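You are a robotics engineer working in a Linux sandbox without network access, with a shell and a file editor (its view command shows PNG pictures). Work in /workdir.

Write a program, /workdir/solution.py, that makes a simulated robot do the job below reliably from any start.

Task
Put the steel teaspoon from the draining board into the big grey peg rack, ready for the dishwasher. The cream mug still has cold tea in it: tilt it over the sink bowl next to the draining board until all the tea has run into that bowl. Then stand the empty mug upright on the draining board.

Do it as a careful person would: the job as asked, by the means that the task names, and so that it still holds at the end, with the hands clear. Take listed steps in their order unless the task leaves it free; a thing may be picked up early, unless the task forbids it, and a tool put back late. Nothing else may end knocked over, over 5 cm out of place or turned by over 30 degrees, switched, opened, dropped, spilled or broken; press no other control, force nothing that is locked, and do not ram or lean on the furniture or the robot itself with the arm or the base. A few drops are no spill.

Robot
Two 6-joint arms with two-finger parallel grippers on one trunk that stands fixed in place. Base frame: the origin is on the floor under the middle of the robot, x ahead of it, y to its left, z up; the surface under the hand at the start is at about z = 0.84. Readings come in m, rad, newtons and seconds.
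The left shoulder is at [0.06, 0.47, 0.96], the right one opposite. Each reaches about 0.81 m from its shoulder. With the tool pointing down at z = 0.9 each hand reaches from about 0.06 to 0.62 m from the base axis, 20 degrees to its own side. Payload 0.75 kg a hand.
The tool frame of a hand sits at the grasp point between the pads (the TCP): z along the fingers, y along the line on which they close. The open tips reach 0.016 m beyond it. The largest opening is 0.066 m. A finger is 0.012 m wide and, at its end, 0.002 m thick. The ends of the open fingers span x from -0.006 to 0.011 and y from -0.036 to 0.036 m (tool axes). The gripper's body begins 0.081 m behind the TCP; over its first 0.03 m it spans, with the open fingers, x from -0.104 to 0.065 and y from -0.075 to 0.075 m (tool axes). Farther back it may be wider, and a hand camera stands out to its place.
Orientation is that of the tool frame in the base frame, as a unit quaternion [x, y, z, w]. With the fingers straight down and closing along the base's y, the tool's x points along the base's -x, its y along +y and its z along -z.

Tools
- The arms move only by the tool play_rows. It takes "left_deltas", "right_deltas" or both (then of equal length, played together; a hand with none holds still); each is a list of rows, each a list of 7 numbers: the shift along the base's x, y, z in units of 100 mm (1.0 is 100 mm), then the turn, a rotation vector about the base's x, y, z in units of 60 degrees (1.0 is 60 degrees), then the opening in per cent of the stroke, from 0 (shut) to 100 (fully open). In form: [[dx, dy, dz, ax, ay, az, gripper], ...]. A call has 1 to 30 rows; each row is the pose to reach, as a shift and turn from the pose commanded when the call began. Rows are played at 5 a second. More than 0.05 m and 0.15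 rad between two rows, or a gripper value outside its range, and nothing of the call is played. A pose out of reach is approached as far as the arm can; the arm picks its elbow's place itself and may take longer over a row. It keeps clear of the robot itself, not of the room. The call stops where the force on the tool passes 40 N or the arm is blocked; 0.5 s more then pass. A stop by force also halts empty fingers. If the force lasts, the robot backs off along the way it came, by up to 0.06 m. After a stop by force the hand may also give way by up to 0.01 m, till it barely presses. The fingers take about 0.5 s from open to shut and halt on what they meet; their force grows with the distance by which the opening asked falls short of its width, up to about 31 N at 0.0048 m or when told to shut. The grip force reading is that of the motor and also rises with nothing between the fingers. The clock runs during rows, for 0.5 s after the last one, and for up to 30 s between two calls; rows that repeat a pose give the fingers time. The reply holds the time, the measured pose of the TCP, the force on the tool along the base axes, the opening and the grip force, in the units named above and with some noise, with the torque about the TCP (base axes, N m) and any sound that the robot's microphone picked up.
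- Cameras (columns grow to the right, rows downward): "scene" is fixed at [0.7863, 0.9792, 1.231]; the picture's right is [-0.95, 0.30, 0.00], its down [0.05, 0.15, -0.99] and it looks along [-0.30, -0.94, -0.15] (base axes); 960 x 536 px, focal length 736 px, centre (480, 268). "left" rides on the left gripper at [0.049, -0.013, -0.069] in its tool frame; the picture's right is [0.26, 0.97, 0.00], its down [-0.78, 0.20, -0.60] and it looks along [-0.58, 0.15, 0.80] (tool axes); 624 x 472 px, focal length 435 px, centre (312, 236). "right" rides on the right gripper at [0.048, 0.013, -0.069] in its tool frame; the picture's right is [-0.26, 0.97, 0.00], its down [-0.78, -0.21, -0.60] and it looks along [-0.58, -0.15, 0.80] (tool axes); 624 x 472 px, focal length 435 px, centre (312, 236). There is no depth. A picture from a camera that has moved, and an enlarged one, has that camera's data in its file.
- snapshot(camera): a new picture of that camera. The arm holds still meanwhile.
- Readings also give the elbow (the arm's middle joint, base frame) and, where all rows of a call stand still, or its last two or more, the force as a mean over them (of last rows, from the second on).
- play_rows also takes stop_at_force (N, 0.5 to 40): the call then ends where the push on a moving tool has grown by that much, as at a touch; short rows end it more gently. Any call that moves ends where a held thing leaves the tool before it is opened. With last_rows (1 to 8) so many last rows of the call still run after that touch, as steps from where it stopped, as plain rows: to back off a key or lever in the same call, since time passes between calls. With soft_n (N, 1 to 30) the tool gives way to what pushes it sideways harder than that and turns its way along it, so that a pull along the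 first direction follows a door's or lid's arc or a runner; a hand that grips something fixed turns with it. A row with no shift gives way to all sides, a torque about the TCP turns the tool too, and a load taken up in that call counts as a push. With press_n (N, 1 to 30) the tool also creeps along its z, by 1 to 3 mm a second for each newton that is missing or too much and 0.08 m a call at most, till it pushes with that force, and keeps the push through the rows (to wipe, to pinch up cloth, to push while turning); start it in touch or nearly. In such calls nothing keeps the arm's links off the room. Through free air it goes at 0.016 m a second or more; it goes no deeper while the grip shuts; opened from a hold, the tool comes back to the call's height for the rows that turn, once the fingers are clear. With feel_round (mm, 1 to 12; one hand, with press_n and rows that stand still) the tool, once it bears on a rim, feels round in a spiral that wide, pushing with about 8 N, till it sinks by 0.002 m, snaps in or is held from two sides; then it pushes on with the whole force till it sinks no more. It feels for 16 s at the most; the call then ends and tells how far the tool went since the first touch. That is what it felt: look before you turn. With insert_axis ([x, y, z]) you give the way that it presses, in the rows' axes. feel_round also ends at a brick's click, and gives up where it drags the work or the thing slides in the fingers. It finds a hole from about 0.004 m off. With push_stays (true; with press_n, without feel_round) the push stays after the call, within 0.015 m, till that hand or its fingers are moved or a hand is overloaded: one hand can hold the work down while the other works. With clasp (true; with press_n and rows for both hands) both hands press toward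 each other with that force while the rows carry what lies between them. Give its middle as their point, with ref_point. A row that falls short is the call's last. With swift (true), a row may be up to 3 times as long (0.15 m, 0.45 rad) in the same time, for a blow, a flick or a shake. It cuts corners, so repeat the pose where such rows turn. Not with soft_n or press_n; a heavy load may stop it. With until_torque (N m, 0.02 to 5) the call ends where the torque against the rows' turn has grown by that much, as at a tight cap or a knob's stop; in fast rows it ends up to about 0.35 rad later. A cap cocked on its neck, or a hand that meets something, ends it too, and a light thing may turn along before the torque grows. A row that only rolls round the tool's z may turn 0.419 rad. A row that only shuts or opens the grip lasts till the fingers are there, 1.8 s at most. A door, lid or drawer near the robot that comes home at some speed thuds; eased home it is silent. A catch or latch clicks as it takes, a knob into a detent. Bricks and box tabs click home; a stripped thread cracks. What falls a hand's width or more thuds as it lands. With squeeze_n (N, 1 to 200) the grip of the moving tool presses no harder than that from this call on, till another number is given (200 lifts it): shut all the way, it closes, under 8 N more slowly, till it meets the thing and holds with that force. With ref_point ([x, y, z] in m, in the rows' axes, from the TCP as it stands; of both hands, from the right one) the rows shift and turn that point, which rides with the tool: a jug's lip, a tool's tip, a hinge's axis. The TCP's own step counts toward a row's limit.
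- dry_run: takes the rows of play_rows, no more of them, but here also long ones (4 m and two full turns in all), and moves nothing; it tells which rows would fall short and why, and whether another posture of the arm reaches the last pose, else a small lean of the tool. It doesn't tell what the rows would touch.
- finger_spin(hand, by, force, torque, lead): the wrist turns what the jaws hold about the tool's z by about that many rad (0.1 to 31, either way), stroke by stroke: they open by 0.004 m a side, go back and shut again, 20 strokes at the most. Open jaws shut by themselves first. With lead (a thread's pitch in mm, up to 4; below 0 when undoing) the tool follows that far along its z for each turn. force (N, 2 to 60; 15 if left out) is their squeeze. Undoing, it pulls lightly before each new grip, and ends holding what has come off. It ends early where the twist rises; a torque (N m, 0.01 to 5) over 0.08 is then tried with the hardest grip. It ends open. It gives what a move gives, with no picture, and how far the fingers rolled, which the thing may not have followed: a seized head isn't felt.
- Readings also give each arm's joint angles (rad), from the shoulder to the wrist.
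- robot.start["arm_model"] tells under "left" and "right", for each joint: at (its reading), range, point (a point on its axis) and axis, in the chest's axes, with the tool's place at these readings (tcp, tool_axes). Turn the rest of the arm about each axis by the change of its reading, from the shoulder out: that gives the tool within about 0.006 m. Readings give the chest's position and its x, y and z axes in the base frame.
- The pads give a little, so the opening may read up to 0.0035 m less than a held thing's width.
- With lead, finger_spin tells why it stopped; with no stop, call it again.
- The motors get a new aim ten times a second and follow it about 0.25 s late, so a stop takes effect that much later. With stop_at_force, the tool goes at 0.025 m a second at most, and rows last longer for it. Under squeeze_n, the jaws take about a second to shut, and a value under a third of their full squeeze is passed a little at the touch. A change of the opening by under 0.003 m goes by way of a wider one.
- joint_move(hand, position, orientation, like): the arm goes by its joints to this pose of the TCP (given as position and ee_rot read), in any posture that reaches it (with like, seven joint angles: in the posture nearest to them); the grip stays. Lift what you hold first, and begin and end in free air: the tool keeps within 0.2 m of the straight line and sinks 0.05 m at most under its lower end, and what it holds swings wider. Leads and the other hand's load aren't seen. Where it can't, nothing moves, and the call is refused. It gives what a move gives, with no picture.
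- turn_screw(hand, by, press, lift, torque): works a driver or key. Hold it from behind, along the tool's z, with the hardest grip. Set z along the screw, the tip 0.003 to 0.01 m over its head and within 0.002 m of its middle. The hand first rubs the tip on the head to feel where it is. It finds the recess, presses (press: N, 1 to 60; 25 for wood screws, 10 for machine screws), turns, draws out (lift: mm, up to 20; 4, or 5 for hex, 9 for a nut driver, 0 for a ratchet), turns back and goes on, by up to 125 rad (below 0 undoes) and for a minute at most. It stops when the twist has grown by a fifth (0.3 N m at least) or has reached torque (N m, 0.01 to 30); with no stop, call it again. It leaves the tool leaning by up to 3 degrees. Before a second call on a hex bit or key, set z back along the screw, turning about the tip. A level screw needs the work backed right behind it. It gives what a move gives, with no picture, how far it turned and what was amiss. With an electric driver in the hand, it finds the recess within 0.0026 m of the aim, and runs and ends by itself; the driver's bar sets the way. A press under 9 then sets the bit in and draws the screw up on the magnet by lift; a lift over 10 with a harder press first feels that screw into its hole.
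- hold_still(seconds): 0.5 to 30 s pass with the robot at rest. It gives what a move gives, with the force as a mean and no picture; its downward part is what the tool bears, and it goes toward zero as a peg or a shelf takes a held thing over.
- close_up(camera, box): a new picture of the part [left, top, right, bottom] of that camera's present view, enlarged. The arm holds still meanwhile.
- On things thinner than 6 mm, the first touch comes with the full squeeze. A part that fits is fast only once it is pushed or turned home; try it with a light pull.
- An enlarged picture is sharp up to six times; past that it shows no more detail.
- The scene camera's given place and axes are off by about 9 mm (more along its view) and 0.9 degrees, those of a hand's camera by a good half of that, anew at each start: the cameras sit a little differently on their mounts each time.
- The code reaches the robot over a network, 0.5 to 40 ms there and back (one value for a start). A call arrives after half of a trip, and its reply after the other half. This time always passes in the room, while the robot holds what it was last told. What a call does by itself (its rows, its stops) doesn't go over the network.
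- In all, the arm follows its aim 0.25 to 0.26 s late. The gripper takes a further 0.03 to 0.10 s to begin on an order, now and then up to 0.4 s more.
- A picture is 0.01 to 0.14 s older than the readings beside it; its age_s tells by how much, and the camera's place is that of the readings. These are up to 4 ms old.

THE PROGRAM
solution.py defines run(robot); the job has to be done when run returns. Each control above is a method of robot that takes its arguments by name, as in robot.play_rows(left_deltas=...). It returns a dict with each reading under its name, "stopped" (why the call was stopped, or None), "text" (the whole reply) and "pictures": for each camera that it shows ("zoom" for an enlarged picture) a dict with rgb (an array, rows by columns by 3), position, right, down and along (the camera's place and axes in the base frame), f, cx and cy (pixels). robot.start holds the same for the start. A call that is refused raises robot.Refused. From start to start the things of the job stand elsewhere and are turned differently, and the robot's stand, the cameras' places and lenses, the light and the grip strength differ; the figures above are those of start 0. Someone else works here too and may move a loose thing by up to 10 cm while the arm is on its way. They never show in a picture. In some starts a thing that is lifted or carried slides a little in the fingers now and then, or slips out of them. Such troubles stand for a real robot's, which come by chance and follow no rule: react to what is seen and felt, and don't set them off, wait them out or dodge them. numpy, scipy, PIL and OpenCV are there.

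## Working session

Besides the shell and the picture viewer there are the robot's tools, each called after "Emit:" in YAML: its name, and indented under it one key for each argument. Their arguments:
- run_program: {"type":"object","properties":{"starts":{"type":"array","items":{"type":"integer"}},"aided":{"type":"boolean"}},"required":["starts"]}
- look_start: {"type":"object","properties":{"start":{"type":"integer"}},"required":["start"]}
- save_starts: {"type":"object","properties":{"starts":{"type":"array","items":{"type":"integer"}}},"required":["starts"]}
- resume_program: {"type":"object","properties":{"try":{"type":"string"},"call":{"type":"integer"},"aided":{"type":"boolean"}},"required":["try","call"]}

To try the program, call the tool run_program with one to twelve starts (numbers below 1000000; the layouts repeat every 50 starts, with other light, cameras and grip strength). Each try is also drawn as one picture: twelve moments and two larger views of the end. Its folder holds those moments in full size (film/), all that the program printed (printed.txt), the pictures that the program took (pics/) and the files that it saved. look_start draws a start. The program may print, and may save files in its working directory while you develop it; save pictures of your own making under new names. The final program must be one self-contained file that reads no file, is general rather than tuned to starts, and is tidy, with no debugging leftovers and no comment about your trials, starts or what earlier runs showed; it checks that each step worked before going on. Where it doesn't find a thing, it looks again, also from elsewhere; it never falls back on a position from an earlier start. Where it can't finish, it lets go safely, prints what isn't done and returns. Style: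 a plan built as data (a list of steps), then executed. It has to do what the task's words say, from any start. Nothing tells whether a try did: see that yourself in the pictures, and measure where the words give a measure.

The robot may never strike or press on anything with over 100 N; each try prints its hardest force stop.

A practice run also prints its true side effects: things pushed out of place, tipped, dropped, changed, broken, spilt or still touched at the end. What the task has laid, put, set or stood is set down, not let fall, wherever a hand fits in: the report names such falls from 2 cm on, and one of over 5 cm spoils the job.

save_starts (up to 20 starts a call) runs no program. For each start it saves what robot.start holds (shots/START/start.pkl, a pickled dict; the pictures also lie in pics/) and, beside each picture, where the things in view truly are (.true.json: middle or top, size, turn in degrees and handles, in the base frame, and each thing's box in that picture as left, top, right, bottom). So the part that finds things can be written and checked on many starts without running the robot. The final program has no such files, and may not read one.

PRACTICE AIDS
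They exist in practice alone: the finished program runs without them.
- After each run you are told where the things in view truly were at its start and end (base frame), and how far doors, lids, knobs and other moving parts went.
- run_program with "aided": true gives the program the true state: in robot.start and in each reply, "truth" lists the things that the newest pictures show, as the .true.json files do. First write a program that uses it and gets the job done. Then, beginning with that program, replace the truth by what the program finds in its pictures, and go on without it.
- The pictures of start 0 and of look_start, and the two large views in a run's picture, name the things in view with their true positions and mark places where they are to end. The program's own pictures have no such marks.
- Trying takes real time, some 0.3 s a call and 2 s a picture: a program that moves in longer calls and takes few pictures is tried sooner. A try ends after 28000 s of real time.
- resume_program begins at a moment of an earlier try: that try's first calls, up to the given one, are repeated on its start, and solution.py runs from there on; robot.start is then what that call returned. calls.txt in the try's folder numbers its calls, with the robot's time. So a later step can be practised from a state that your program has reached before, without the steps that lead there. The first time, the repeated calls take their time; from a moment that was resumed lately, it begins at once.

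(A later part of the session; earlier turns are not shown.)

View /workdir/dev/m1.png

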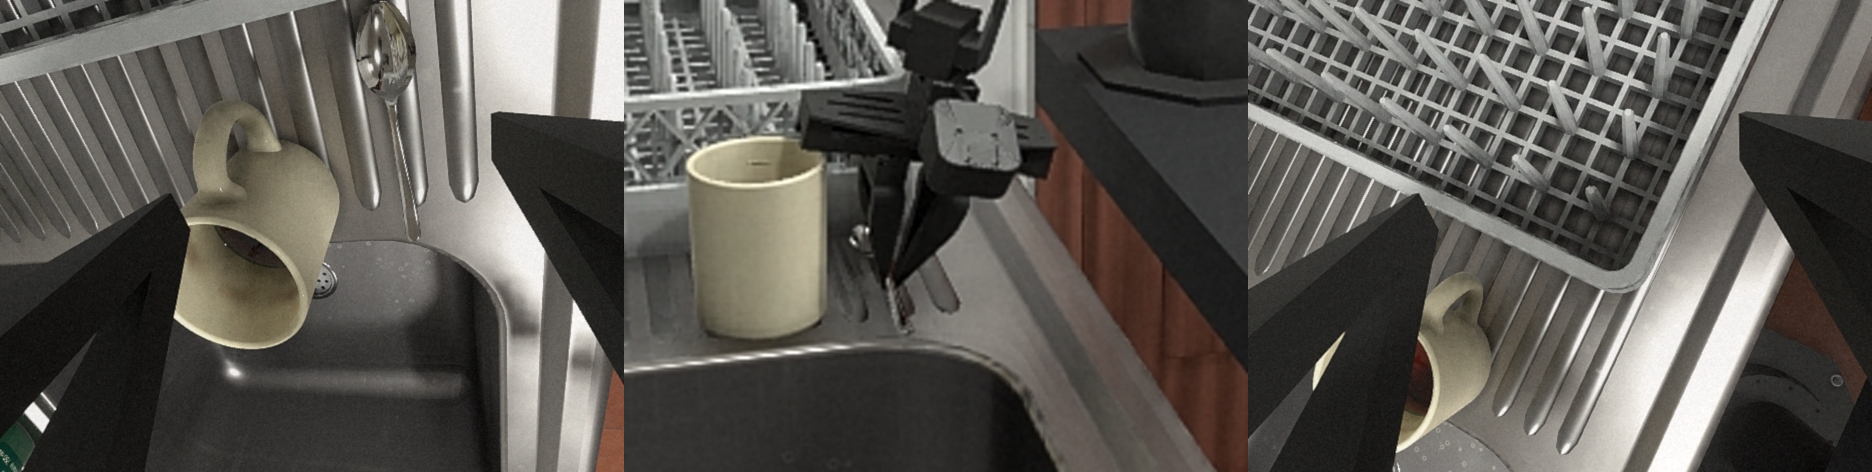

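```bash
cd /workdir; wc -l src/*.py dev/e8.py dev/common_exp.py; cat src/a_geometry.py src/d_shapes.py
```

```text
  179 src/a_geometry.py
  134 src/b_pictures.py
  118 src/c_rack.py
   86 src/d_shapes.py
  173 src/f_finding.py
  240 src/h_hand.py
  270 src/k_planning.py
   96 src/m_survey.py
  244 src/s_steps.py
   51 dev/e8.py
   41 dev/common_exp.py
 1632 total
"""Rack the teaspoon, pour the tea into the sink and stand the mug on the draining board.

The right hand does the job. Its motor readings are a few degrees off, so it first calibrates
itself on the lattice of the peg rack. Everything else is then measured by fitting shapes to
the hand camera's pictures. Poses are 4 x 4 matrices in the calibrated base frame (m, rad).
"""
import collections
import contextlib
import copy
import dataclasses
import functools
import itertools
import operator
from collections import namedtuple

import cv2
import numpy as np
from scipy.fft import fft2, ifft2, next_fast_len
from scipy.ndimage import gaussian_filter, map_coordinates
from scipy.optimize import least_squares
from scipy.spatial.transform import Rotation

BOARD_Z = 0.84
UP = np.array([0.0, 0.0, 1.0])
rad = np.radians
first = operator.itemgetter(0)


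class Trouble(Exception):
    """A step did not work out."""


class Slipped(Trouble):
    """The held thing left the fingers."""


# ---------------------------------------------------------------- geometry

def pose(position=(0, 0, 0), rotation=np.eye(3)):
    T = np.eye(4)
    T[:3, :3], T[:3, 3] = rotation, position
    return T


def shift(x=0.0, y=0.0, z=0.0):
    return pose((x, y, z))


def turn(axis, angle):
    """Rotation about the x, y or z axis."""
    i, j = {"x": (1, 2), "y": (2, 0), "z": (0, 1)}[axis]
    T = np.eye(4)
    T[i, i] = T[j, j] = np.cos(angle)
    T[j, i], T[i, j] = np.sin(angle), -np.sin(angle)
    return T


def twist(six):
    """Pose from a rotation vector followed by a shift."""
    return pose(six[3:], Rotation.from_rotvec(six[:3]).as_matrix())


def difference(A, B):
    """Rotation vector and shift that lead from B to A, in base axes."""
    return np.r_[Rotation.from_matrix(A[:3, :3] @ B[:3, :3].T).as_rotvec(), A[:3, 3] - B[:3, 3]]


def nudged(T, six):
    """T turned about its own origin and shifted, both in base axes."""
    return pose(T[:3, 3] + six[3:], Rotation.from_rotvec(six[:3]).as_matrix() @ T[:3, :3])


def apply(T, points):
    return np.asarray(points, float) @ T[:3, :3].T + T[:3, 3]


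inv = np.linalg.inv
DOWN = turn("y", np.pi)


def lifted(T, height):
    return shift(z=height) @ T


def swung(T, pivot, angle):
    """T turned about the upright through a point."""
    return shift(*pivot) @ turn("z", angle) @ shift(*-pivot) @ T


def flat(x, y, yaw=0.0, z=0.0):
    return shift(x, y, z) @ turn("z", yaw)


def yaw_of(T):
    return np.arctan2(T[1, 0], T[0, 0])


def tool_pose(position, heading=0.0, lean=0.0, roll=0.0):
    """Fingers down, then leaned toward the heading and rolled about their own axis."""
    return shift(*position) @ turn("z", heading) @ turn("y", -lean) @ DOWN @ turn("z", roll)


def line(A, B, step=0.02, angle=0.08):
    """Poses from A (left out) straight to B."""
    d = difference(B, A)
    n = int(np.ceil(max(np.linalg.norm(d[3:]) / step, np.linalg.norm(d[:3]) / angle, 1)))
    return [nudged(A, d * k / n) for k in range(1, n + 1)]


def unit(v):
    return v / np.maximum(np.linalg.norm(v, axis=-1, keepdims=True), 1e-9)


Load = namedtuple("Load", "mass centre")  # kg, in the tool's frame
NO_LOAD = Load(0.0, np.zeros(3))
ARM_MASSES = (0.83, 0.8, 0.37)  # kg, lumped at the elbow, the wrist and the tool


class Kinematics:
    """Closed-form model of one arm: waist, shoulder, elbow and a three-axis wrist."""

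    def __init__(self, start, side):
        model = start["arm_model"][side]
        joints = [k for k, axis in enumerate(model["axis"]) if any(axis)]
        at, points = np.array(model["at"])[joints], np.array(model["point"])[joints]
        self.limits = np.array(model["range"])[joints]
        self.shoulder = points[1] + start["chest position"]
        upper, fore = points[2] - points[1], points[4] - points[2]
        self.upper, self.fore = np.linalg.norm(upper), np.linalg.norm(fore)
        self.hand = np.linalg.norm(model["tcp"] - points[4])
        slope = [np.arctan2(np.hypot(*v[:2]), v[2]) for v in (upper, fore)]
        self.zero = np.array([0, slope[0] - at[1], slope[1] - slope[0] - at[2], 0, 0, 0])

    def frames(self, q):
        """Poses of the elbow, the wrist and the tool."""
        q = q + self.zero
        elbow = shift(*self.shoulder) @ turn("z", q[0]) @ turn("y", q[1]) @ shift(z=self.upper)
        wrist = elbow @ turn("y", q[2]) @ shift(z=self.fore)
        tool = wrist @ turn("z", q[3]) @ turn("y", q[4]) @ turn("z", q[5]) @ shift(z=self.hand)
        return elbow, wrist, tool

    def forward(self, q):
        return self.frames(q)[2]

    def places(self, q, load):
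        """Positions of the elbow, the wrist, the tool and the load."""
        frames = self.frames(q)
        return np.array([*(T[:3, 3] for T in frames), apply(frames[2], load.centre)])

    def levers(self, places):
        """How far those places lie out from the shoulder, in the arm's upright plane."""
        out = places[..., :2] - self.shoulder[:2]
        return (out * unit(out[..., 1:2, :])).sum(-1)

    def bearing(self, point):
        return np.arctan2(*(point - self.shoulder)[1::-1])

    def inverse(self, T):
        """Joint angles; the elbow is straight where T is too far away."""
        w = T[:3, 3] - self.hand * T[:3, 2] - self.shoulder
        bend = np.arccos(np.clip((w @ w - self.upper ** 2 - self.fore ** 2)
                                 / (2 * self.upper * self.fore), -1, 1))
        waist = np.arctan2(w[1], w[0])
        slope = (np.arctan2(np.hypot(*w[:2]), w[2])
                 - np.arctan2(self.fore * np.sin(bend), self.upper + self.fore * np.cos(bend)))
        M = (turn("z", waist) @ turn("y", slope + bend)).T @ T
        return np.array([waist, slope, bend, np.arctan2(M[1, 2], M[0, 2]),
                         np.arccos(np.clip(M[2, 2], -1, 1)),
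                         np.arctan2(M[2, 1], -M[2, 0])]) - self.zero

    def bend(self, q):
        return q[2] + self.zero[2]

    def slack(self, q):
        """How far the nearest joint is from its end or from a singular posture (rad)."""
        return min((q - self.limits[:, 0]).min(), (self.limits[:, 1] - q).min(),
                   self.bend(q) - 0.15, q[4] - 0.2)


# ---------------------------------------------------------------- shapes of the things

# Each thing has a frame on the floor below it. The mug's x points to its handle and the spoon's
# to its bowl. The sink's frame lies where its near edges meet, with the bowl at x, y > 0.
MUG_OUTER, MUG_INNER, MUG_TOP = 0.039, 0.0345, BOARD_Z + 0.095
MUG_HANDLE = np.array([(MUG_OUTER, -0.008, BOARD_Z + 0.018), (0.078, 0.008, BOARD_Z + 0.083)])
MUG_MASS, TEA_MASS, MUG_CENTRE = 0.3, 0.085, (0.003, 0, BOARD_Z + 0.042)
SINK_SIZE, SINK_ROUNDING, SINK_Z = 0.5, 0.077, BOARD_Z - 0.002
BOARD_END = -0.03  # where the draining board ends, in the sink's frame
SPOON_X = np.array([-0.068, -0.066, -0.05, -0.03, -0.01, 0.01, 0.018, 0.025])
SPOON_HALF = np.array([0.002, 0.0043, 0.0043, 0.0038, 0.003, 0.0024, 0.0026, 0.004])
SPOON_Z = BOARD_Z + np.array([0.001, 0.001, 0.003, 0.0055, 0.009, 0.012, 0.012, 0.011])
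BOWL_X, BOWL_AXES, BOWL_Z = 0.047, np.array([0.0225, 0.0145]), BOARD_Z + 0.01


def ring(radii, z, count=36):
    """Points round an ellipse, anticlockwise."""
    angles = np.arange(count) * 2 * np.pi / count
    return np.c_[radii * np.c_[np.cos(angles), np.sin(angles)], np.full(count, z)]


def box_points(low, high, step=0.012):
    """Points on the faces of a box."""
    ticks = [np.linspace(a, b, int((b - a) / step) + 2) for a, b in zip(low, high)]
    grid = np.stack(np.meshgrid(*ticks), -1).reshape(-1, 3)
    return grid[(np.isclose(grid, low) | np.isclose(grid, high)).any(1)]


def box_distance(points, low, high):
    beyond = np.maximum(low - points, points - high)
    return np.linalg.norm(np.maximum(beyond, 0), axis=-1) + np.minimum(beyond.max(-1), 0)


RACK_BOX = np.array([(-RACK_HALF, -RACK_HALF, BOARD_Z), (RACK_HALF, RACK_HALF, RIM_TOP)])
RACK_CORNERS = box_points(*RACK_BOX, 0.04)
PEGS = np.array([np.r_[ring(0.003, RACK_FLOOR, 4), ring(0.003, PEG_TOP, 4)] + PEG_PITCH * np.array([x, y, 0])
                 for x in range(-4, 5) for y in range(-4, 5)])
MUG_POINTS = np.concatenate([ring(MUG_OUTER, BOARD_Z), ring(MUG_OUTER, MUG_TOP),
                             box_points(*MUG_HANDLE, 0.03)])
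SPOON_POINTS = np.concatenate([np.c_[SPOON_X, 0 * SPOON_X, SPOON_Z],
                               ring(BOWL_AXES, BOWL_Z, 12) + (BOWL_X, 0, 0),
                               ring(BOWL_AXES / 2, BOARD_Z + 0.002, 6) + (BOWL_X, 0, 0)])
# The gripper behind its fingers: rail, hand camera, second camera, motor.
BODY_POINTS = np.concatenate([box_points(*box) for box in (
    [(-0.025, -0.077, -0.1), (0.03, 0.077, -0.08)], [(0.03, 0, -0.097), (0.066, 0.026, -0.067)],
    [(-0.115, -0.023, -0.137), (-0.04, 0.023, -0.09)], [(-0.035, -0.035, -0.22), (0.035, 0.035, -0.1)])])
FINGER_SLICES = np.array([np.interp(np.arange(-0.016, 0.076, 0.004), -FINGER[:, 0], column)
                          for column in FINGER.T]).T
TIPS = shift(-FINGER_X, 0, -FINGER[0, 0])  # from the point between the fingertips to the tool


@functools.lru_cache(64)
def finger_points(gap):
    corners = [finger_corners(gap, side, FINGER_SLICES) for side in (-1, 1)]
    return np.concatenate([points * (share, 1, 1) + (FINGER_X * (1 - share), 0, 0)
                           for points in corners for share in (1, 0.6, 0.2)])


def hand_points(gap):
    return np.r_[finger_points(gap), BODY_POINTS]


def distance_to_rack(points, rack):
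    return box_distance(apply(inv(rack), points), *RACK_BOX).min()


def distance_in_rack(points):
    """To the pegs and the walls, for points in the rack's frame."""
    wall = np.hypot(np.maximum(RIM_INNER - 0.004 - np.abs(points[:, :2]).max(1), 0),
                    np.maximum(points[:, 2] - RIM_TOP, 0))
    pegs = np.hypot(peg_distance(points[:, :2]), np.maximum(points[:, 2] - PEG_TOP + 0.003, 0))
    return min(wall.min(), pegs.min() - 0.0035)


def distance_to_sink(points, sink):
    """For each point, as seen from above; negative over the bowl."""
    return box_distance(apply(inv(sink), points)[:, :2], SINK_ROUNDING, SINK_SIZE - SINK_ROUNDING) - SINK_ROUNDING


def distance_to_mug(points, mug):
    local = apply(inv(mug), points)
    wall = box_distance(np.c_[np.hypot(*local[:, :2].T), local[:, 2]], np.array([MUG_INNER, 0]),
                        np.array([MUG_OUTER, MUG_TOP]))
    return min(wall.min(), box_distance(local, *MUG_HANDLE).min())
```

```bash
cd /workdir; cat src/h_hand.py
```

```text
# ---------------------------------------------------------------- the right hand

STROKE = 0.066
FREE_Z = RIM_TOP + 0.035  # above this, the hand clears the rack and the mug
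EMPTY_GAP = 0.0004  # shut fingers that are farther apart than this hold something
PLAY = np.array([0, 0.042, 0.014, 0, 0, 0])  # how far friction holds a rising joint back
SAG = np.array([0, 0.065, 0.043, 0, 0, 0])  # how far a joint gives way to a moment (rad per kg m)
STRENGTH = 1.15  # the moment (kg m) under which the shoulder can no longer rise
STRETCHED = 0.8  # with the elbow bent less than this, the joints' friction can read as a blow


def row(change, opening):
    return [*map(float, np.r_[change[3:] / 0.1, change[:3] / rad(60), 100 * opening / STROKE])]


def reading(reply, side="right"):
    return pose(reply[side + "_position"], Rotation.from_quat(reply[side + "_ee_rot"]).as_matrix())


class Hand:
    """Moves the right hand and takes its pictures, both in the calibrated frame."""

    def __init__(self, robot):
        self.robot, self.arm = robot, Kinematics(robot.start, "right")
        self.offsets, self.stand, self.mount = np.zeros(6), np.eye(4), np.eye(4)  # calibration
        self.trim = np.zeros(6)  # what the soft joints need on top of their goal
        self.opening, self.load, self.strength = STROKE, NO_LOAD, STRENGTH
        self.note(robot.start)
        self.camera = View(robot.start["pictures"]["right"]).without_fingers(self.read, STROKE)
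        self.lens = inv(self.read) @ self.camera.T
        self.restart()

    def note(self, reply):
        self.reply, self.read = reply, reading(reply)
        self.joints, self.gap = self.arm.inverse(self.read), reply["right_finger_gap"]

    def restart(self):
        """Tell the arm outright to stay where it is, so that rows count from a known pose."""
        self.goal, self.rising = self.joints, np.zeros(6)
        self.aim = self.aim_for(self.goal)
        with contextlib.suppress(self.robot.Refused):
            self.note(self.robot.joint_move(
                hand="right", position=self.aim[:3, 3].tolist(),
                orientation=Rotation.from_matrix(self.aim[:3, :3]).as_quat().tolist(),
                like=list(self.reply["right_joint angles"])))

    def aim_for(self, q):
        """The pose to ask for, so that the soft joints arrive at these angles."""
        elbow, _, _, load = self.arm.levers(self.arm.places(q, self.load))
        moments = self.load.mass * np.array([0, load, load - elbow, 0, 0, 0])
        return self.arm.forward(q + self.trim - self.rising * PLAY - moments * SAG)

    def pose_at(self, joints):
        return self.stand @ self.arm.forward(joints + self.offsets)

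    def joints_for(self, T):
        return self.arm.inverse(inv(self.stand) @ T) - self.offsets

    def camera_at(self, joints, given):
        return self.pose_at(joints) @ inv(self.arm.forward(joints)) @ given @ self.mount

    @property
    def tool(self):
        """Where the tool is."""
        return self.pose_at(self.joints)

    @property
    def target(self):
        """Where the tool was last sent."""
        return self.pose_at(self.goal)

    @property
    def holding(self):
        return self.opening == 0 and self.gap > EMPTY_GAP

    def slack(self, T):
        return self.arm.slack(self.joints_for(T))

    def bend(self, T):
        return self.arm.bend(self.joints_for(T))

    def send(self, path):
        """Play joint angles, a row each; gives why that was stopped, or None."""
        if min(map(self.arm.slack, path)) < -0.1:
            raise Trouble("a pose is out of the arm's reach")
        aims = [self.aim]
        for q in path:
            self.rising = np.where(np.abs(q - self.goal) > 3e-4, q < self.goal, self.rising)
            spare = self.strength - self.arm.levers(self.arm.places(q, self.load)) @ (*ARM_MASSES, self.load.mass)
            rows = int(max(self.goal[1] - q[1], 0) / (0.2 * max(spare, 0.02))) + 1
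            for part in np.linspace(self.goal, q, rows + 1)[1:]:
                aims += line(aims[-1], self.aim_for(part), 0.048, 0.145)
            self.goal = q
        for k in range(1, len(aims), 30):
            batch = aims[k:k + 30]
            rows = [row(difference(aim, self.aim), self.opening) for aim in batch]
            self.note(self.robot.play_rows(right_deltas=rows))
            self.aim = batch[-1]
            if why := self.reply["stopped"]:
                self.restart()
                return why
        return None

    def play(self, path, stops=0):
        """Follow joint angles. Through free air, so many stops of the stretched arm are passed."""
        held = self.holding
        while why := self.send(path):
            reached = np.linalg.norm(np.array(path) - self.joints, axis=1).argmin()
            if "left the tool" in why:
                raise Slipped(why)
            if self.load.mass and path[-1][1] < self.joints[1] - 0.03:
                self.strength -= 0.02
            if not stops or "limit" not in why or self.arm.bend(self.joints) > STRETCHED:
                raise Trouble(why)
            path, stops = path[min(reached + 2, len(path) - 1):], stops - 1
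        if held and not self.holding:
            raise Slipped("the fingers are empty")

    def follow(self, poses, stops=0):
        self.play([self.joints_for(T) for T in poses], stops)

    def slide(self, T, step=0.015):
        """Go straight to a pose."""
        self.follow(line(self.target, T, step))

    def touch_down(self, T):
        """Lower the tool toward a pose until it bears on something. False if it never does."""
        for step in line(self.target, T, 0.003):
            before = self.tool[2, 3]
            self.follow([step])
            lag = self.tool[2, 3] - step[2, 3]
            if lag > 0.009 or (lag > 0.0045 and before - self.tool[2, 3] < 0.0008):
                return True
        return False

    def headroom(self, T):
        """How far the whole hand is above the height at which it clears everything."""
        return apply(T, hand_points(self.opening))[:, 2].min() - FREE_Z

    def swing(self, T):
        """Go to a pose by the joints, keeping high on the way."""
        last = self.joints_for(T)
        steps = int(np.abs((last - self.goal) / (0.05, 0.05, 0.07, 0.1, 0.1, 0.13)).max()) + 1
        path = list(np.linspace(self.goal, last, steps + 1))
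        ends = self.headroom(self.target), self.headroom(T)
        for k, q in enumerate(path):
            wanted = min(0, ends[0] + 0.012 * k, ends[1] + 0.012 * (steps - k))
            raised = self.joints_for(lifted(self.pose_at(q), wanted - self.headroom(self.pose_at(q))))
            if self.headroom(self.pose_at(q)) < wanted and self.arm.slack(raised) > 0:
                path[k] = raised
        self.play([*path[1:], last, last], stops=2)

    def rise(self):
        """Lift the hand clear, drawing it in where the arm is too short for that."""
        T = self.target
        inward = unit((self.arm.shoulder - T[:3, 3]) * (1, 1, 0))
        for _ in range(30):
            if self.headroom(T) >= 0:
                break
            T = lifted(T, 0.008)
            while self.bend(T) < 0.3:
                T = shift(*0.002 * inward) @ T
        self.follow(line(self.target, T, 0.008), stops=2)

    def settle(self, T, tolerance=0.002):
        """Work off the joints' lag at a pose, the shoulder always arriving from above."""
        wanted = self.joints_for(T)
        for _ in range(5):
            self.play([wanted - 0.4 * PLAY] * 2 + [wanted] * 3, stops=1)
            if np.linalg.norm(difference(self.tool, T) * (0.1, 0.1, 0.1, 1, 1, 1)) < tolerance:
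                break
            self.trim = np.clip(self.trim + 0.8 * (wanted - self.joints), -0.08, 0.08)

    def wait(self, rows):
        self.play([self.goal] * rows)

    def grip(self, opening, rows=4):
        self.opening = opening
        self.wait(rows)

    def look(self):
        view = View(self.robot.snapshot(camera="right")["pictures"]["right"])
        view.T = self.camera_at(self.joints, view.given)
        return view.without_fingers(self.tool, self.gap)

    def facing(self, point, distance, heading=0.0, lean=0.0, roll=0.0):
        """The tool's pose from which the camera sees a point between the open fingers."""
        T = tool_pose((0, 0, 0), heading, lean, roll)
        ahead = apply(T @ self.lens, distance * unit(np.array([0.05, -0.08, 1])))
        return shift(*(point - ahead)) @ T

    def shown(self, T, points):
        """The share of these points that the camera would see past the open fingers."""
        return self.camera.at(T @ self.lens).shows_points(points).mean()

    def viewpoint(self, points, distance, slope):
        """A handy pose for looking down at points; slope is the gaze's (x, y) per metre of drop."""
        middle, gaze, options = (points.min(0) + points.max(0)) / 2, unit(np.r_[slope, -1.0]), []
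        bearing = self.arm.bearing(middle)
        for heading, lean, roll in itertools.product(range(-90, 91, 30), (-15, 0, 15, 30, 45),
                                                     range(0, 360, 20)):
            T = self.facing(middle, distance, bearing + rad(heading), rad(lean), rad(roll))
            askew = np.arccos(np.clip((T @ self.lens)[:3, 2] @ gaze, -1, 1))
            if askew < 0.8:
                lift = max(-self.headroom(T), 0)
                T = lifted(T, lift)
                if self.slack(T) > 0.06:
                    way = np.abs(self.joints_for(T) - self.goal).sum()
                    options.append((askew + 0.04 * way + 5 * lift - 2 * self.shown(T, points), T))
        if not options:
            raise Trouble("no place to look from")
        return min(options, key=first)[1]

    def look_at(self, points, distance, slope):
        self.swing(self.viewpoint(points, distance, slope))
        return self.look()

    def calibrate(self, sightings):
        """Fit the joints' offsets, the arm's stand and the camera's mount to sightings of the rack.

        A sighting is (joint angles, camera pose as read, camera pose in the rack's frame).
        Gives the rack's pose and each sighting's misfit, below 1 for a good one.
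        """
        likely = np.r_[rad([0.4, 0.4, 4, 4, 4]), rad([0.4] * 3), [0.005] * 3, rad([0.6] * 2), 0.003]
        shoulder = shift(*self.arm.shoulder)

        def misses(x):
            self.offsets, self.mount = np.r_[0, x[:5]], twist(x[5:11])
            self.stand = shoulder @ twist(np.r_[x[11:13], 0, 0, 0, x[13]]) @ inv(shoulder)
            rows = [difference(self.camera_at(joints, given), flat(*x[14:]) @ seen)
                    for joints, given, seen in sightings]
            return np.r_[np.ravel(rows / np.repeat([rad(0.06), 0.0005], 3)), x[:14] / likely]

        rack = sightings[-1][1] @ inv(sightings[-1][2])
        best = np.r_[np.zeros(14), apply(rack, RACK_FLOOR * UP)[:2], yaw_of(rack)]
        for loss in ("soft_l1", "cauchy"):
            best = least_squares(misses, best, loss=loss, f_scale=3, x_scale=0.01).x
        return flat(*best[14:]), np.sqrt((misses(best)[:-14].reshape(-1, 6) ** 2).mean(1)) / 2
```

```bash
cd /workdir; cat src/k_planning.py
```

```text
# ---------------------------------------------------------------- choosing grasps and paths

SPOON_OPENING, MUG_OPENING = 0.024, 0.024
RIM_CHORD, RIM_DEPTH, RIM_MIDDLE = 0.026, 0.035, 0.036
HOVER = 0.125  # how far above the spoon the fingers clear the rack and the mug
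MUG_HOVER, CARRY_HEIGHT = 0.055, 0.022
POUR_START, POUR_END = rad(56), rad(115)  # no tea runs yet; all of it runs out
POUR_HEIGHT, THROW = BOARD_Z + 0.077, 0.03  # the lip's height; how far the stream carries
POUR_SPOTS = [(0.045, 0.045), (0.055, 0.055), (0.07, 0.07), (0.09, 0.09), (0.09, 0.055), (0.055, 0.09)]  # in the sink
FOREARM_RADIUS = 0.042

Pinch = namedtuple("Pinch", "tool frame side lean")
Pour = namedtuple("Pour", "cost carrier way tipping")


def shortfall(value, wanted):
    return max(1 - value / wanted, 0) ** 2


def stretch(bend):
    """The cost of carrying a load with the elbow bent by only so much."""
    return 25 * shortfall(bend, STRETCHED)


def spoon_grasp(hand, scene):
    """The pinch of the spoon's handle that keeps clearest of the rack and the mug."""
    options = []
    for along, lean, tilt, roll in itertools.product(
            (-0.022, -0.013, -0.004), range(-35, 26, 10), range(-20, 21, 4), (0, np.pi)):
        T = (scene.spoon @ shift(along) @ turn("x", rad(tilt)) @ turn("y", rad(lean)) @ DOWN
             @ turn("z", roll) @ TIPS)
        T = lifted(T, BOARD_Z - apply(T, finger_points(SPOON_OPENING))[:, 2].min())
        if min(hand.slack(T), hand.slack(lifted(T, HOVER))) < 0.06:
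            continue
        points = apply(T, hand_points(SPOON_OPENING))
        room = min(distance_to_rack(points, scene.rack), distance_to_mug(points, scene.mug))
        cost = (12 * shortfall(room, 0.015) + (tilt / 8) ** 2 + ((lean + 10) / 25) ** 2
                + ((along + 0.004) / 0.02) ** 2 + 0.1 * (roll > 0))
        options.append((cost, room, T))
    if not options or min(options, key=first)[1] < 0.001:
        raise Trouble("no room to grasp the spoon")
    return min(options, key=first)[2]


def spoon_release(hand, scene, held, opening):
    """Where to let go: the spoon along a lane between the pegs, its bowl on the rack's floor."""
    level = pose(rotation=held[:3, :3].T) @ inv(TIPS)
    tilt = np.arcsin(level[2, 1]) * np.sign(level[1, 1])
    poses = []
    for pitch, offset in itertools.product(range(10, 41, 3), np.arange(-0.016, 0.017, 0.004)):
        T = turn("y", rad(pitch)) @ turn("x", -tilt) @ level @ TIPS
        T = shift(offset, 0, RACK_FLOOR - apply(T @ held, SPOON_POINTS)[:, 2].min()) @ T
        T = shift(*-apply(T @ inv(TIPS), (0, 0, 0))[:2] + (offset, 0)) @ T
        room = distance_in_rack(apply(shift(0.025, 0.025) @ T, finger_points(opening)))
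        poses.append((pitch / 10 + 3 * shortfall(room, 0.004), T))
    local, options = min(poses, key=first)[1], []
    cells = np.arange(-3.5, 4) * PEG_PITCH
    for x, y, yaw in itertools.product(cells[:4], cells[3:], np.arange(4) * np.pi / 2):
        T = flat(x, y, yaw) @ local
        inside = np.abs(apply(T @ held, SPOON_POINTS)[:, :2]).max() < LAST_PEG - 0.01
        T = scene.rack @ T
        if inside and min(hand.slack(T), hand.slack(lifted(T, HOVER))) > 0.3:
            way = np.abs(hand.joints_for(T) - hand.goal)
            options.append((way @ (2, 2, 2, 0.5, 0.5, 0.3), T))
    if not options:
        raise Trouble("no place in the rack is in reach")
    return min(options, key=first)[1]


def rim_pinch(lean):
    """Place of the fingertips: along the rim, from the axis, and their height.

    A leaning finger spans a chord of the mug, so the more it leans, the less deep it goes.
    """
    width = 2 * FINGER[0, 1]
    depth = min((RIM_CHORD - width * np.cos(lean)) / max(np.tan(lean), 1e-3), RIM_DEPTH)
    return depth * np.tan(lean) / 2, RIM_MIDDLE, MUG_TOP - depth + width / 2 * np.sin(lean)


def mug_pinches(hand, scene, leans):
    """Pinches of the mug's rim, best first; tool and frame are given in the mug's frame."""
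    options = []
    for lean, heading, side, roll in itertools.product(leans, range(0, 360, 10), (-1, 1), (0, np.pi)):
        along, radius, height = rim_pinch(rad(lean))
        frame = turn("z", rad(heading))
        tool = frame @ tool_pose((along, side * radius, height), 0, rad(lean), roll) @ TIPS
        T = scene.mug @ tool
        slack = min(hand.slack(T), hand.slack(lifted(T, MUG_HOVER)))
        if slack < 0.04:
            continue
        points = apply(T, hand_points(MUG_OPENING))
        room = min(distance_to_rack(points, scene.rack),
                   box_distance(apply(inv(scene.mug), points), *MUG_HANDLE).min())
        if room > 0.004:
            cost = (6 * shortfall(room, 0.014) + (lean / 25) ** 2 + shortfall(slack, 0.3)
                    + stretch(hand.bend(lifted(T, CARRY_HEIGHT))))
            options.append((cost, (lean, side, roll), Pinch(tool, frame, side, lean)))
    return sorted(options, key=first)


class Carrier:
    """Paths for the held mug, as lists of tool poses. The tea runs over the lip opposite the fingers."""

    def __init__(self, hand, scene, pinch, mass=MUG_MASS + TEA_MASS):
        self.hand, self.arm, self.scene, self.pinch = hand, hand.arm, scene, pinch
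        self.grip = shift(0, pinch.side * MUG_OUTER, -MUG_TOP) @ inv(pinch.frame) @ pinch.tool
        self.points = np.r_[hand_points(MUG_OPENING)[::3], apply(inv(pinch.tool), MUG_POINTS)]
        self.load = Load(mass, apply(inv(pinch.tool), MUG_CENTRE))
        self.to_wrist = shift(z=-hand.arm.hand)

    def tool(self, lip, heading, tilt):
        return shift(*lip) @ turn("z", heading) @ turn("x", self.pinch.side * tilt) @ self.grip

    def attitude(self, T):
        """The mug's heading and tilt."""
        lip = T @ inv(self.grip)
        return np.array([yaw_of(lip), np.arctan2(self.pinch.side * lip[2, 1], lip[2, 2])])

    def wrist(self, T):
        return (T @ self.to_wrist)[:3, 3]

    def by_elbow(self, T, height):
        """The pose that the elbow alone reaches from T, the wrist at this height and the tool unturned."""
        q = self.hand.joints_for(T)
        elbow, wrist = self.arm.places(q, NO_LOAD)[:2, 2]
        slopes = np.arccos(np.clip((wrist - elbow + np.array([0, height - self.wrist(T)[2]])) / self.arm.fore, -1, 1))
        q[2] += slopes[1] - slopes[0]
        return shift(*self.wrist(self.hand.pose_at(q)) - self.wrist(T)) @ T

    def raised(self, mug):
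        """The tool's pose with the mug just lifted from a place."""
        T = mug @ self.pinch.tool
        return self.by_elbow(T, self.wrist(T)[2] + CARRY_HEIGHT)

    def strain(self, poses, room):
        """The cost of a path; infinite where it is out of reach or leaves less than this room."""
        joints = np.array([self.hand.joints_for(T) for T in poses])
        slack = min(map(self.arm.slack, joints))
        if slack < 0.03 or np.abs(np.diff(joints, axis=0)).max() > 0.7:
            return np.inf
        places = np.array([self.arm.places(q, self.load) for q in joints])
        forearm = np.linspace(places[:, 0], places[:, 1], 12).reshape(-1, 3)
        for points, radius in ((np.concatenate([apply(T, self.points) for T in poses]), 0),
                               (forearm, FOREARM_RADIUS)):
            if min(distance_to_rack(points, self.scene.rack), points[:, 2].min() - BOARD_Z) < room + radius:
                return np.inf
        moments = self.arm.levers(places[1:]) @ (*ARM_MASSES, self.load.mass)
        effort = 300 * np.maximum(-np.diff(joints[:, 1]), 0) @ np.exp((moments - self.hand.strength) / 0.02)
        return effort + stretch(min(map(self.arm.bend, joints))) + shortfall(slack, 0.3)

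    def leg(self, A, B, angle, powers):
        """Poses on which the wrist goes straight; a higher power puts off moving, turning or tilting."""
        (heading, tilt), last_tilt = self.attitude(A), self.attitude(B)[1]
        start, step = self.wrist(A), self.wrist(B) - self.wrist(A)
        count = max(np.linalg.norm(step) / 0.01, abs(angle) / 0.06, abs(last_tilt - tilt) / 0.05)
        poses = []
        for moved, turned, tilted in np.linspace(0, 1, int(count) + 3)[:, None] ** powers:
            T = self.tool((0, 0, 0), heading + turned * angle, tilt + tilted * (last_tilt - tilt))
            T = shift(*start + moved * step - self.wrist(T)) @ T
            poses.append(lifted(T, max(BOARD_Z + CARRY_HEIGHT - 0.002 - apply(T, self.points)[:, 2].min(), 0)))
        return poses

    def way(self, A, B):
        """The cost and the poses of a low way from A to B.

        Where the shoulder is hard pressed, the hand first swings round the wrist to relieve it.
        """
        best, late = (np.inf, None), 2 if self.attitude(A)[1] < self.attitude(B)[1] else 0.7
        for swing in rad([0, 45, 90, -45]):
            via = swung(A, self.wrist(A), swing)
            tuck = self.leg(A, via, swing, (1, 1, 1))[:-1] if swing else []
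            nearest = (self.attitude(B)[0] - self.attitude(via)[0] + np.pi) % (2 * np.pi) - np.pi
            for angle, powers in itertools.product((nearest, nearest - np.copysign(2 * np.pi, nearest)),
                                                   ((1, 1, late), (1, 2, late), (2, 1, 1))):
                poses = tuck + self.leg(via, B, angle, np.array(powers))
                best = min(best, (self.strain(poses, 0.005) + 0.02 * len(poses), poses), key=first)
            if best[0] < 2.5:
                break
        return best

    def lip(self, T):
        return (T @ inv(self.grip))[:3, 3]

    def tipping(self, start, floor, step):
        """Poses that tip the mug while the shoulder rests.

        The elbow keeps the lip low, though the wrist above a floor; the waist keeps it on its bearing.
        """
        poses, (heading, _) = [], self.attitude(start)
        for tilt in np.linspace(POUR_START, POUR_END, int((POUR_END - POUR_START) / step) + 2):
            T = self.tool(POUR_HEIGHT * UP, heading, tilt)
            T = self.by_elbow(shift(*self.wrist(start) - self.wrist(T)) @ T, max(self.wrist(T)[2], floor))
            poses.append(swung(T, self.arm.shoulder, self.arm.bearing(self.lip(start)) - self.arm.bearing(self.lip(T))))
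        return poses

    def pours(self):
        """Ways to tip the mug over the sink, best first: the cost, the first pose and the wrist's floor."""
        options = []
        for spot, heading in itertools.product(POUR_SPOTS, rad(np.arange(0, 360, 15))):
            start = self.tool(apply(self.scene.sink, (*spot, POUR_HEIGHT)), heading, POUR_START)
            if self.hand.slack(start) < 0.05:
                continue
            throw = apply(turn("z", heading), (0, -self.pinch.side * THROW, 0))
            for floor in BOARD_Z + np.array([0.085, 0.125, 0.165, 0.19]):
                poses = self.tipping(start, floor, 0.2)
                lips = np.array([self.lip(T) for T in poses[1:]])
                inside = -distance_to_sink(np.r_[lips, lips + throw], self.scene.sink).max()
                cost = self.strain(poses, 0.018) if inside > 0.025 else np.inf
                if cost < np.inf:
                    options.append((cost + 10 * shortfall(inside, 0.08) + 12 * (lips[:, 2].mean() - POUR_HEIGHT),
                                    start, floor))
        return sorted(options, key=first)

    def to_board(self, start, for_pouring=False):
        """The cost and the poses of a way to just above a near, free place on the draining board.

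        For pouring, the mug's handle had best point away from the rack.
        """
        options, here = [], self.hand.joints_for(start)
        for x, inset, yaw in itertools.product((0.08, 0.11, 0.15, 0.2), (0.06, 0.052, 0.045), range(-95, 265, 15)):
            T = self.scene.sink @ flat(x, BOARD_END - inset, rad(yaw)) @ self.pinch.tool
            slack = min(self.hand.slack(T), self.hand.slack(lifted(T, MUG_HOVER)))
            room = slack > 0.06 and distance_to_rack(apply(T, self.points), self.scene.rack)
            if room > 0.004:
                T = lifted(T, CARRY_HEIGHT)
                cost = (8 * shortfall(room, 0.025) + shortfall(slack, 0.3) + 10 * x - 20 * inset
                        + stretch(self.hand.bend(T)) + 0.1 * np.abs(self.hand.joints_for(T) - here).sum())
                options.append((cost + for_pouring * (max(abs(yaw - 85) - 85, 0) / 20) ** 2, T))
        best = np.inf, None
        for k, (cost, T) in enumerate(sorted(options, key=first)[:30]):
            if k >= 3 and best[0] < cost + 6:
                break
            more, poses = self.way(start, T)
            best = min(best, (cost + more, poses), key=first)
        return best


def plan_pour(hand, scene):
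    """The best pinch for pouring, with the way to the sink and the poses that tip the mug."""
    pours, options = {}, []
    for cost, kind, pinch in mug_pinches(hand, scene, range(0, 26, 5))[:150]:
        if kind not in pours:
            pours[kind] = Carrier(hand, scene, pinch).pours()
        here = hand.joints_for(scene.mug @ pinch.tool)
        options += [(cost + more + 0.1 * np.abs(hand.joints_for(start) - here).sum(), pinch, start, floor)
                    for more, start, floor in pours[kind][:6]]
    best = Pour(np.inf, None, None, None)
    for tried, (cost, pinch, start, floor) in enumerate(sorted(options, key=first)[:80]):
        if cost >= best.cost or (tried > 20 and best.cost < cost + 2.5):
            break
        carrier = Carrier(hand, scene, pinch)
        more, way = carrier.way(carrier.raised(scene.mug), start)
        if cost + more < best.cost:
            more += max(Carrier(hand, scene, pinch, MUG_MASS).to_board(start)[0] - 2, 0)
            best = min(best, Pour(cost + more, carrier, way, carrier.tipping(start, floor, rad(1.5))), key=first)
    return best


def plan_fetch(hand, scene):
    """The best pinch and way for moving the mug to the near end of the draining board."""
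    best = np.inf, None, None
    for tried, (cost, _, pinch) in enumerate(mug_pinches(hand, scene, range(10, 61, 5))[:40]):
        if tried > 5 and best[0] < cost + 8:
            break
        carrier = Carrier(hand, scene, pinch)
        more, way = carrier.to_board(carrier.raised(scene.mug), for_pouring=True)
        best = min(best, (cost + more, carrier, way), key=first)
    if best[0] == np.inf:
        raise Trouble("the mug is out of reach")
    return best[1:]
```

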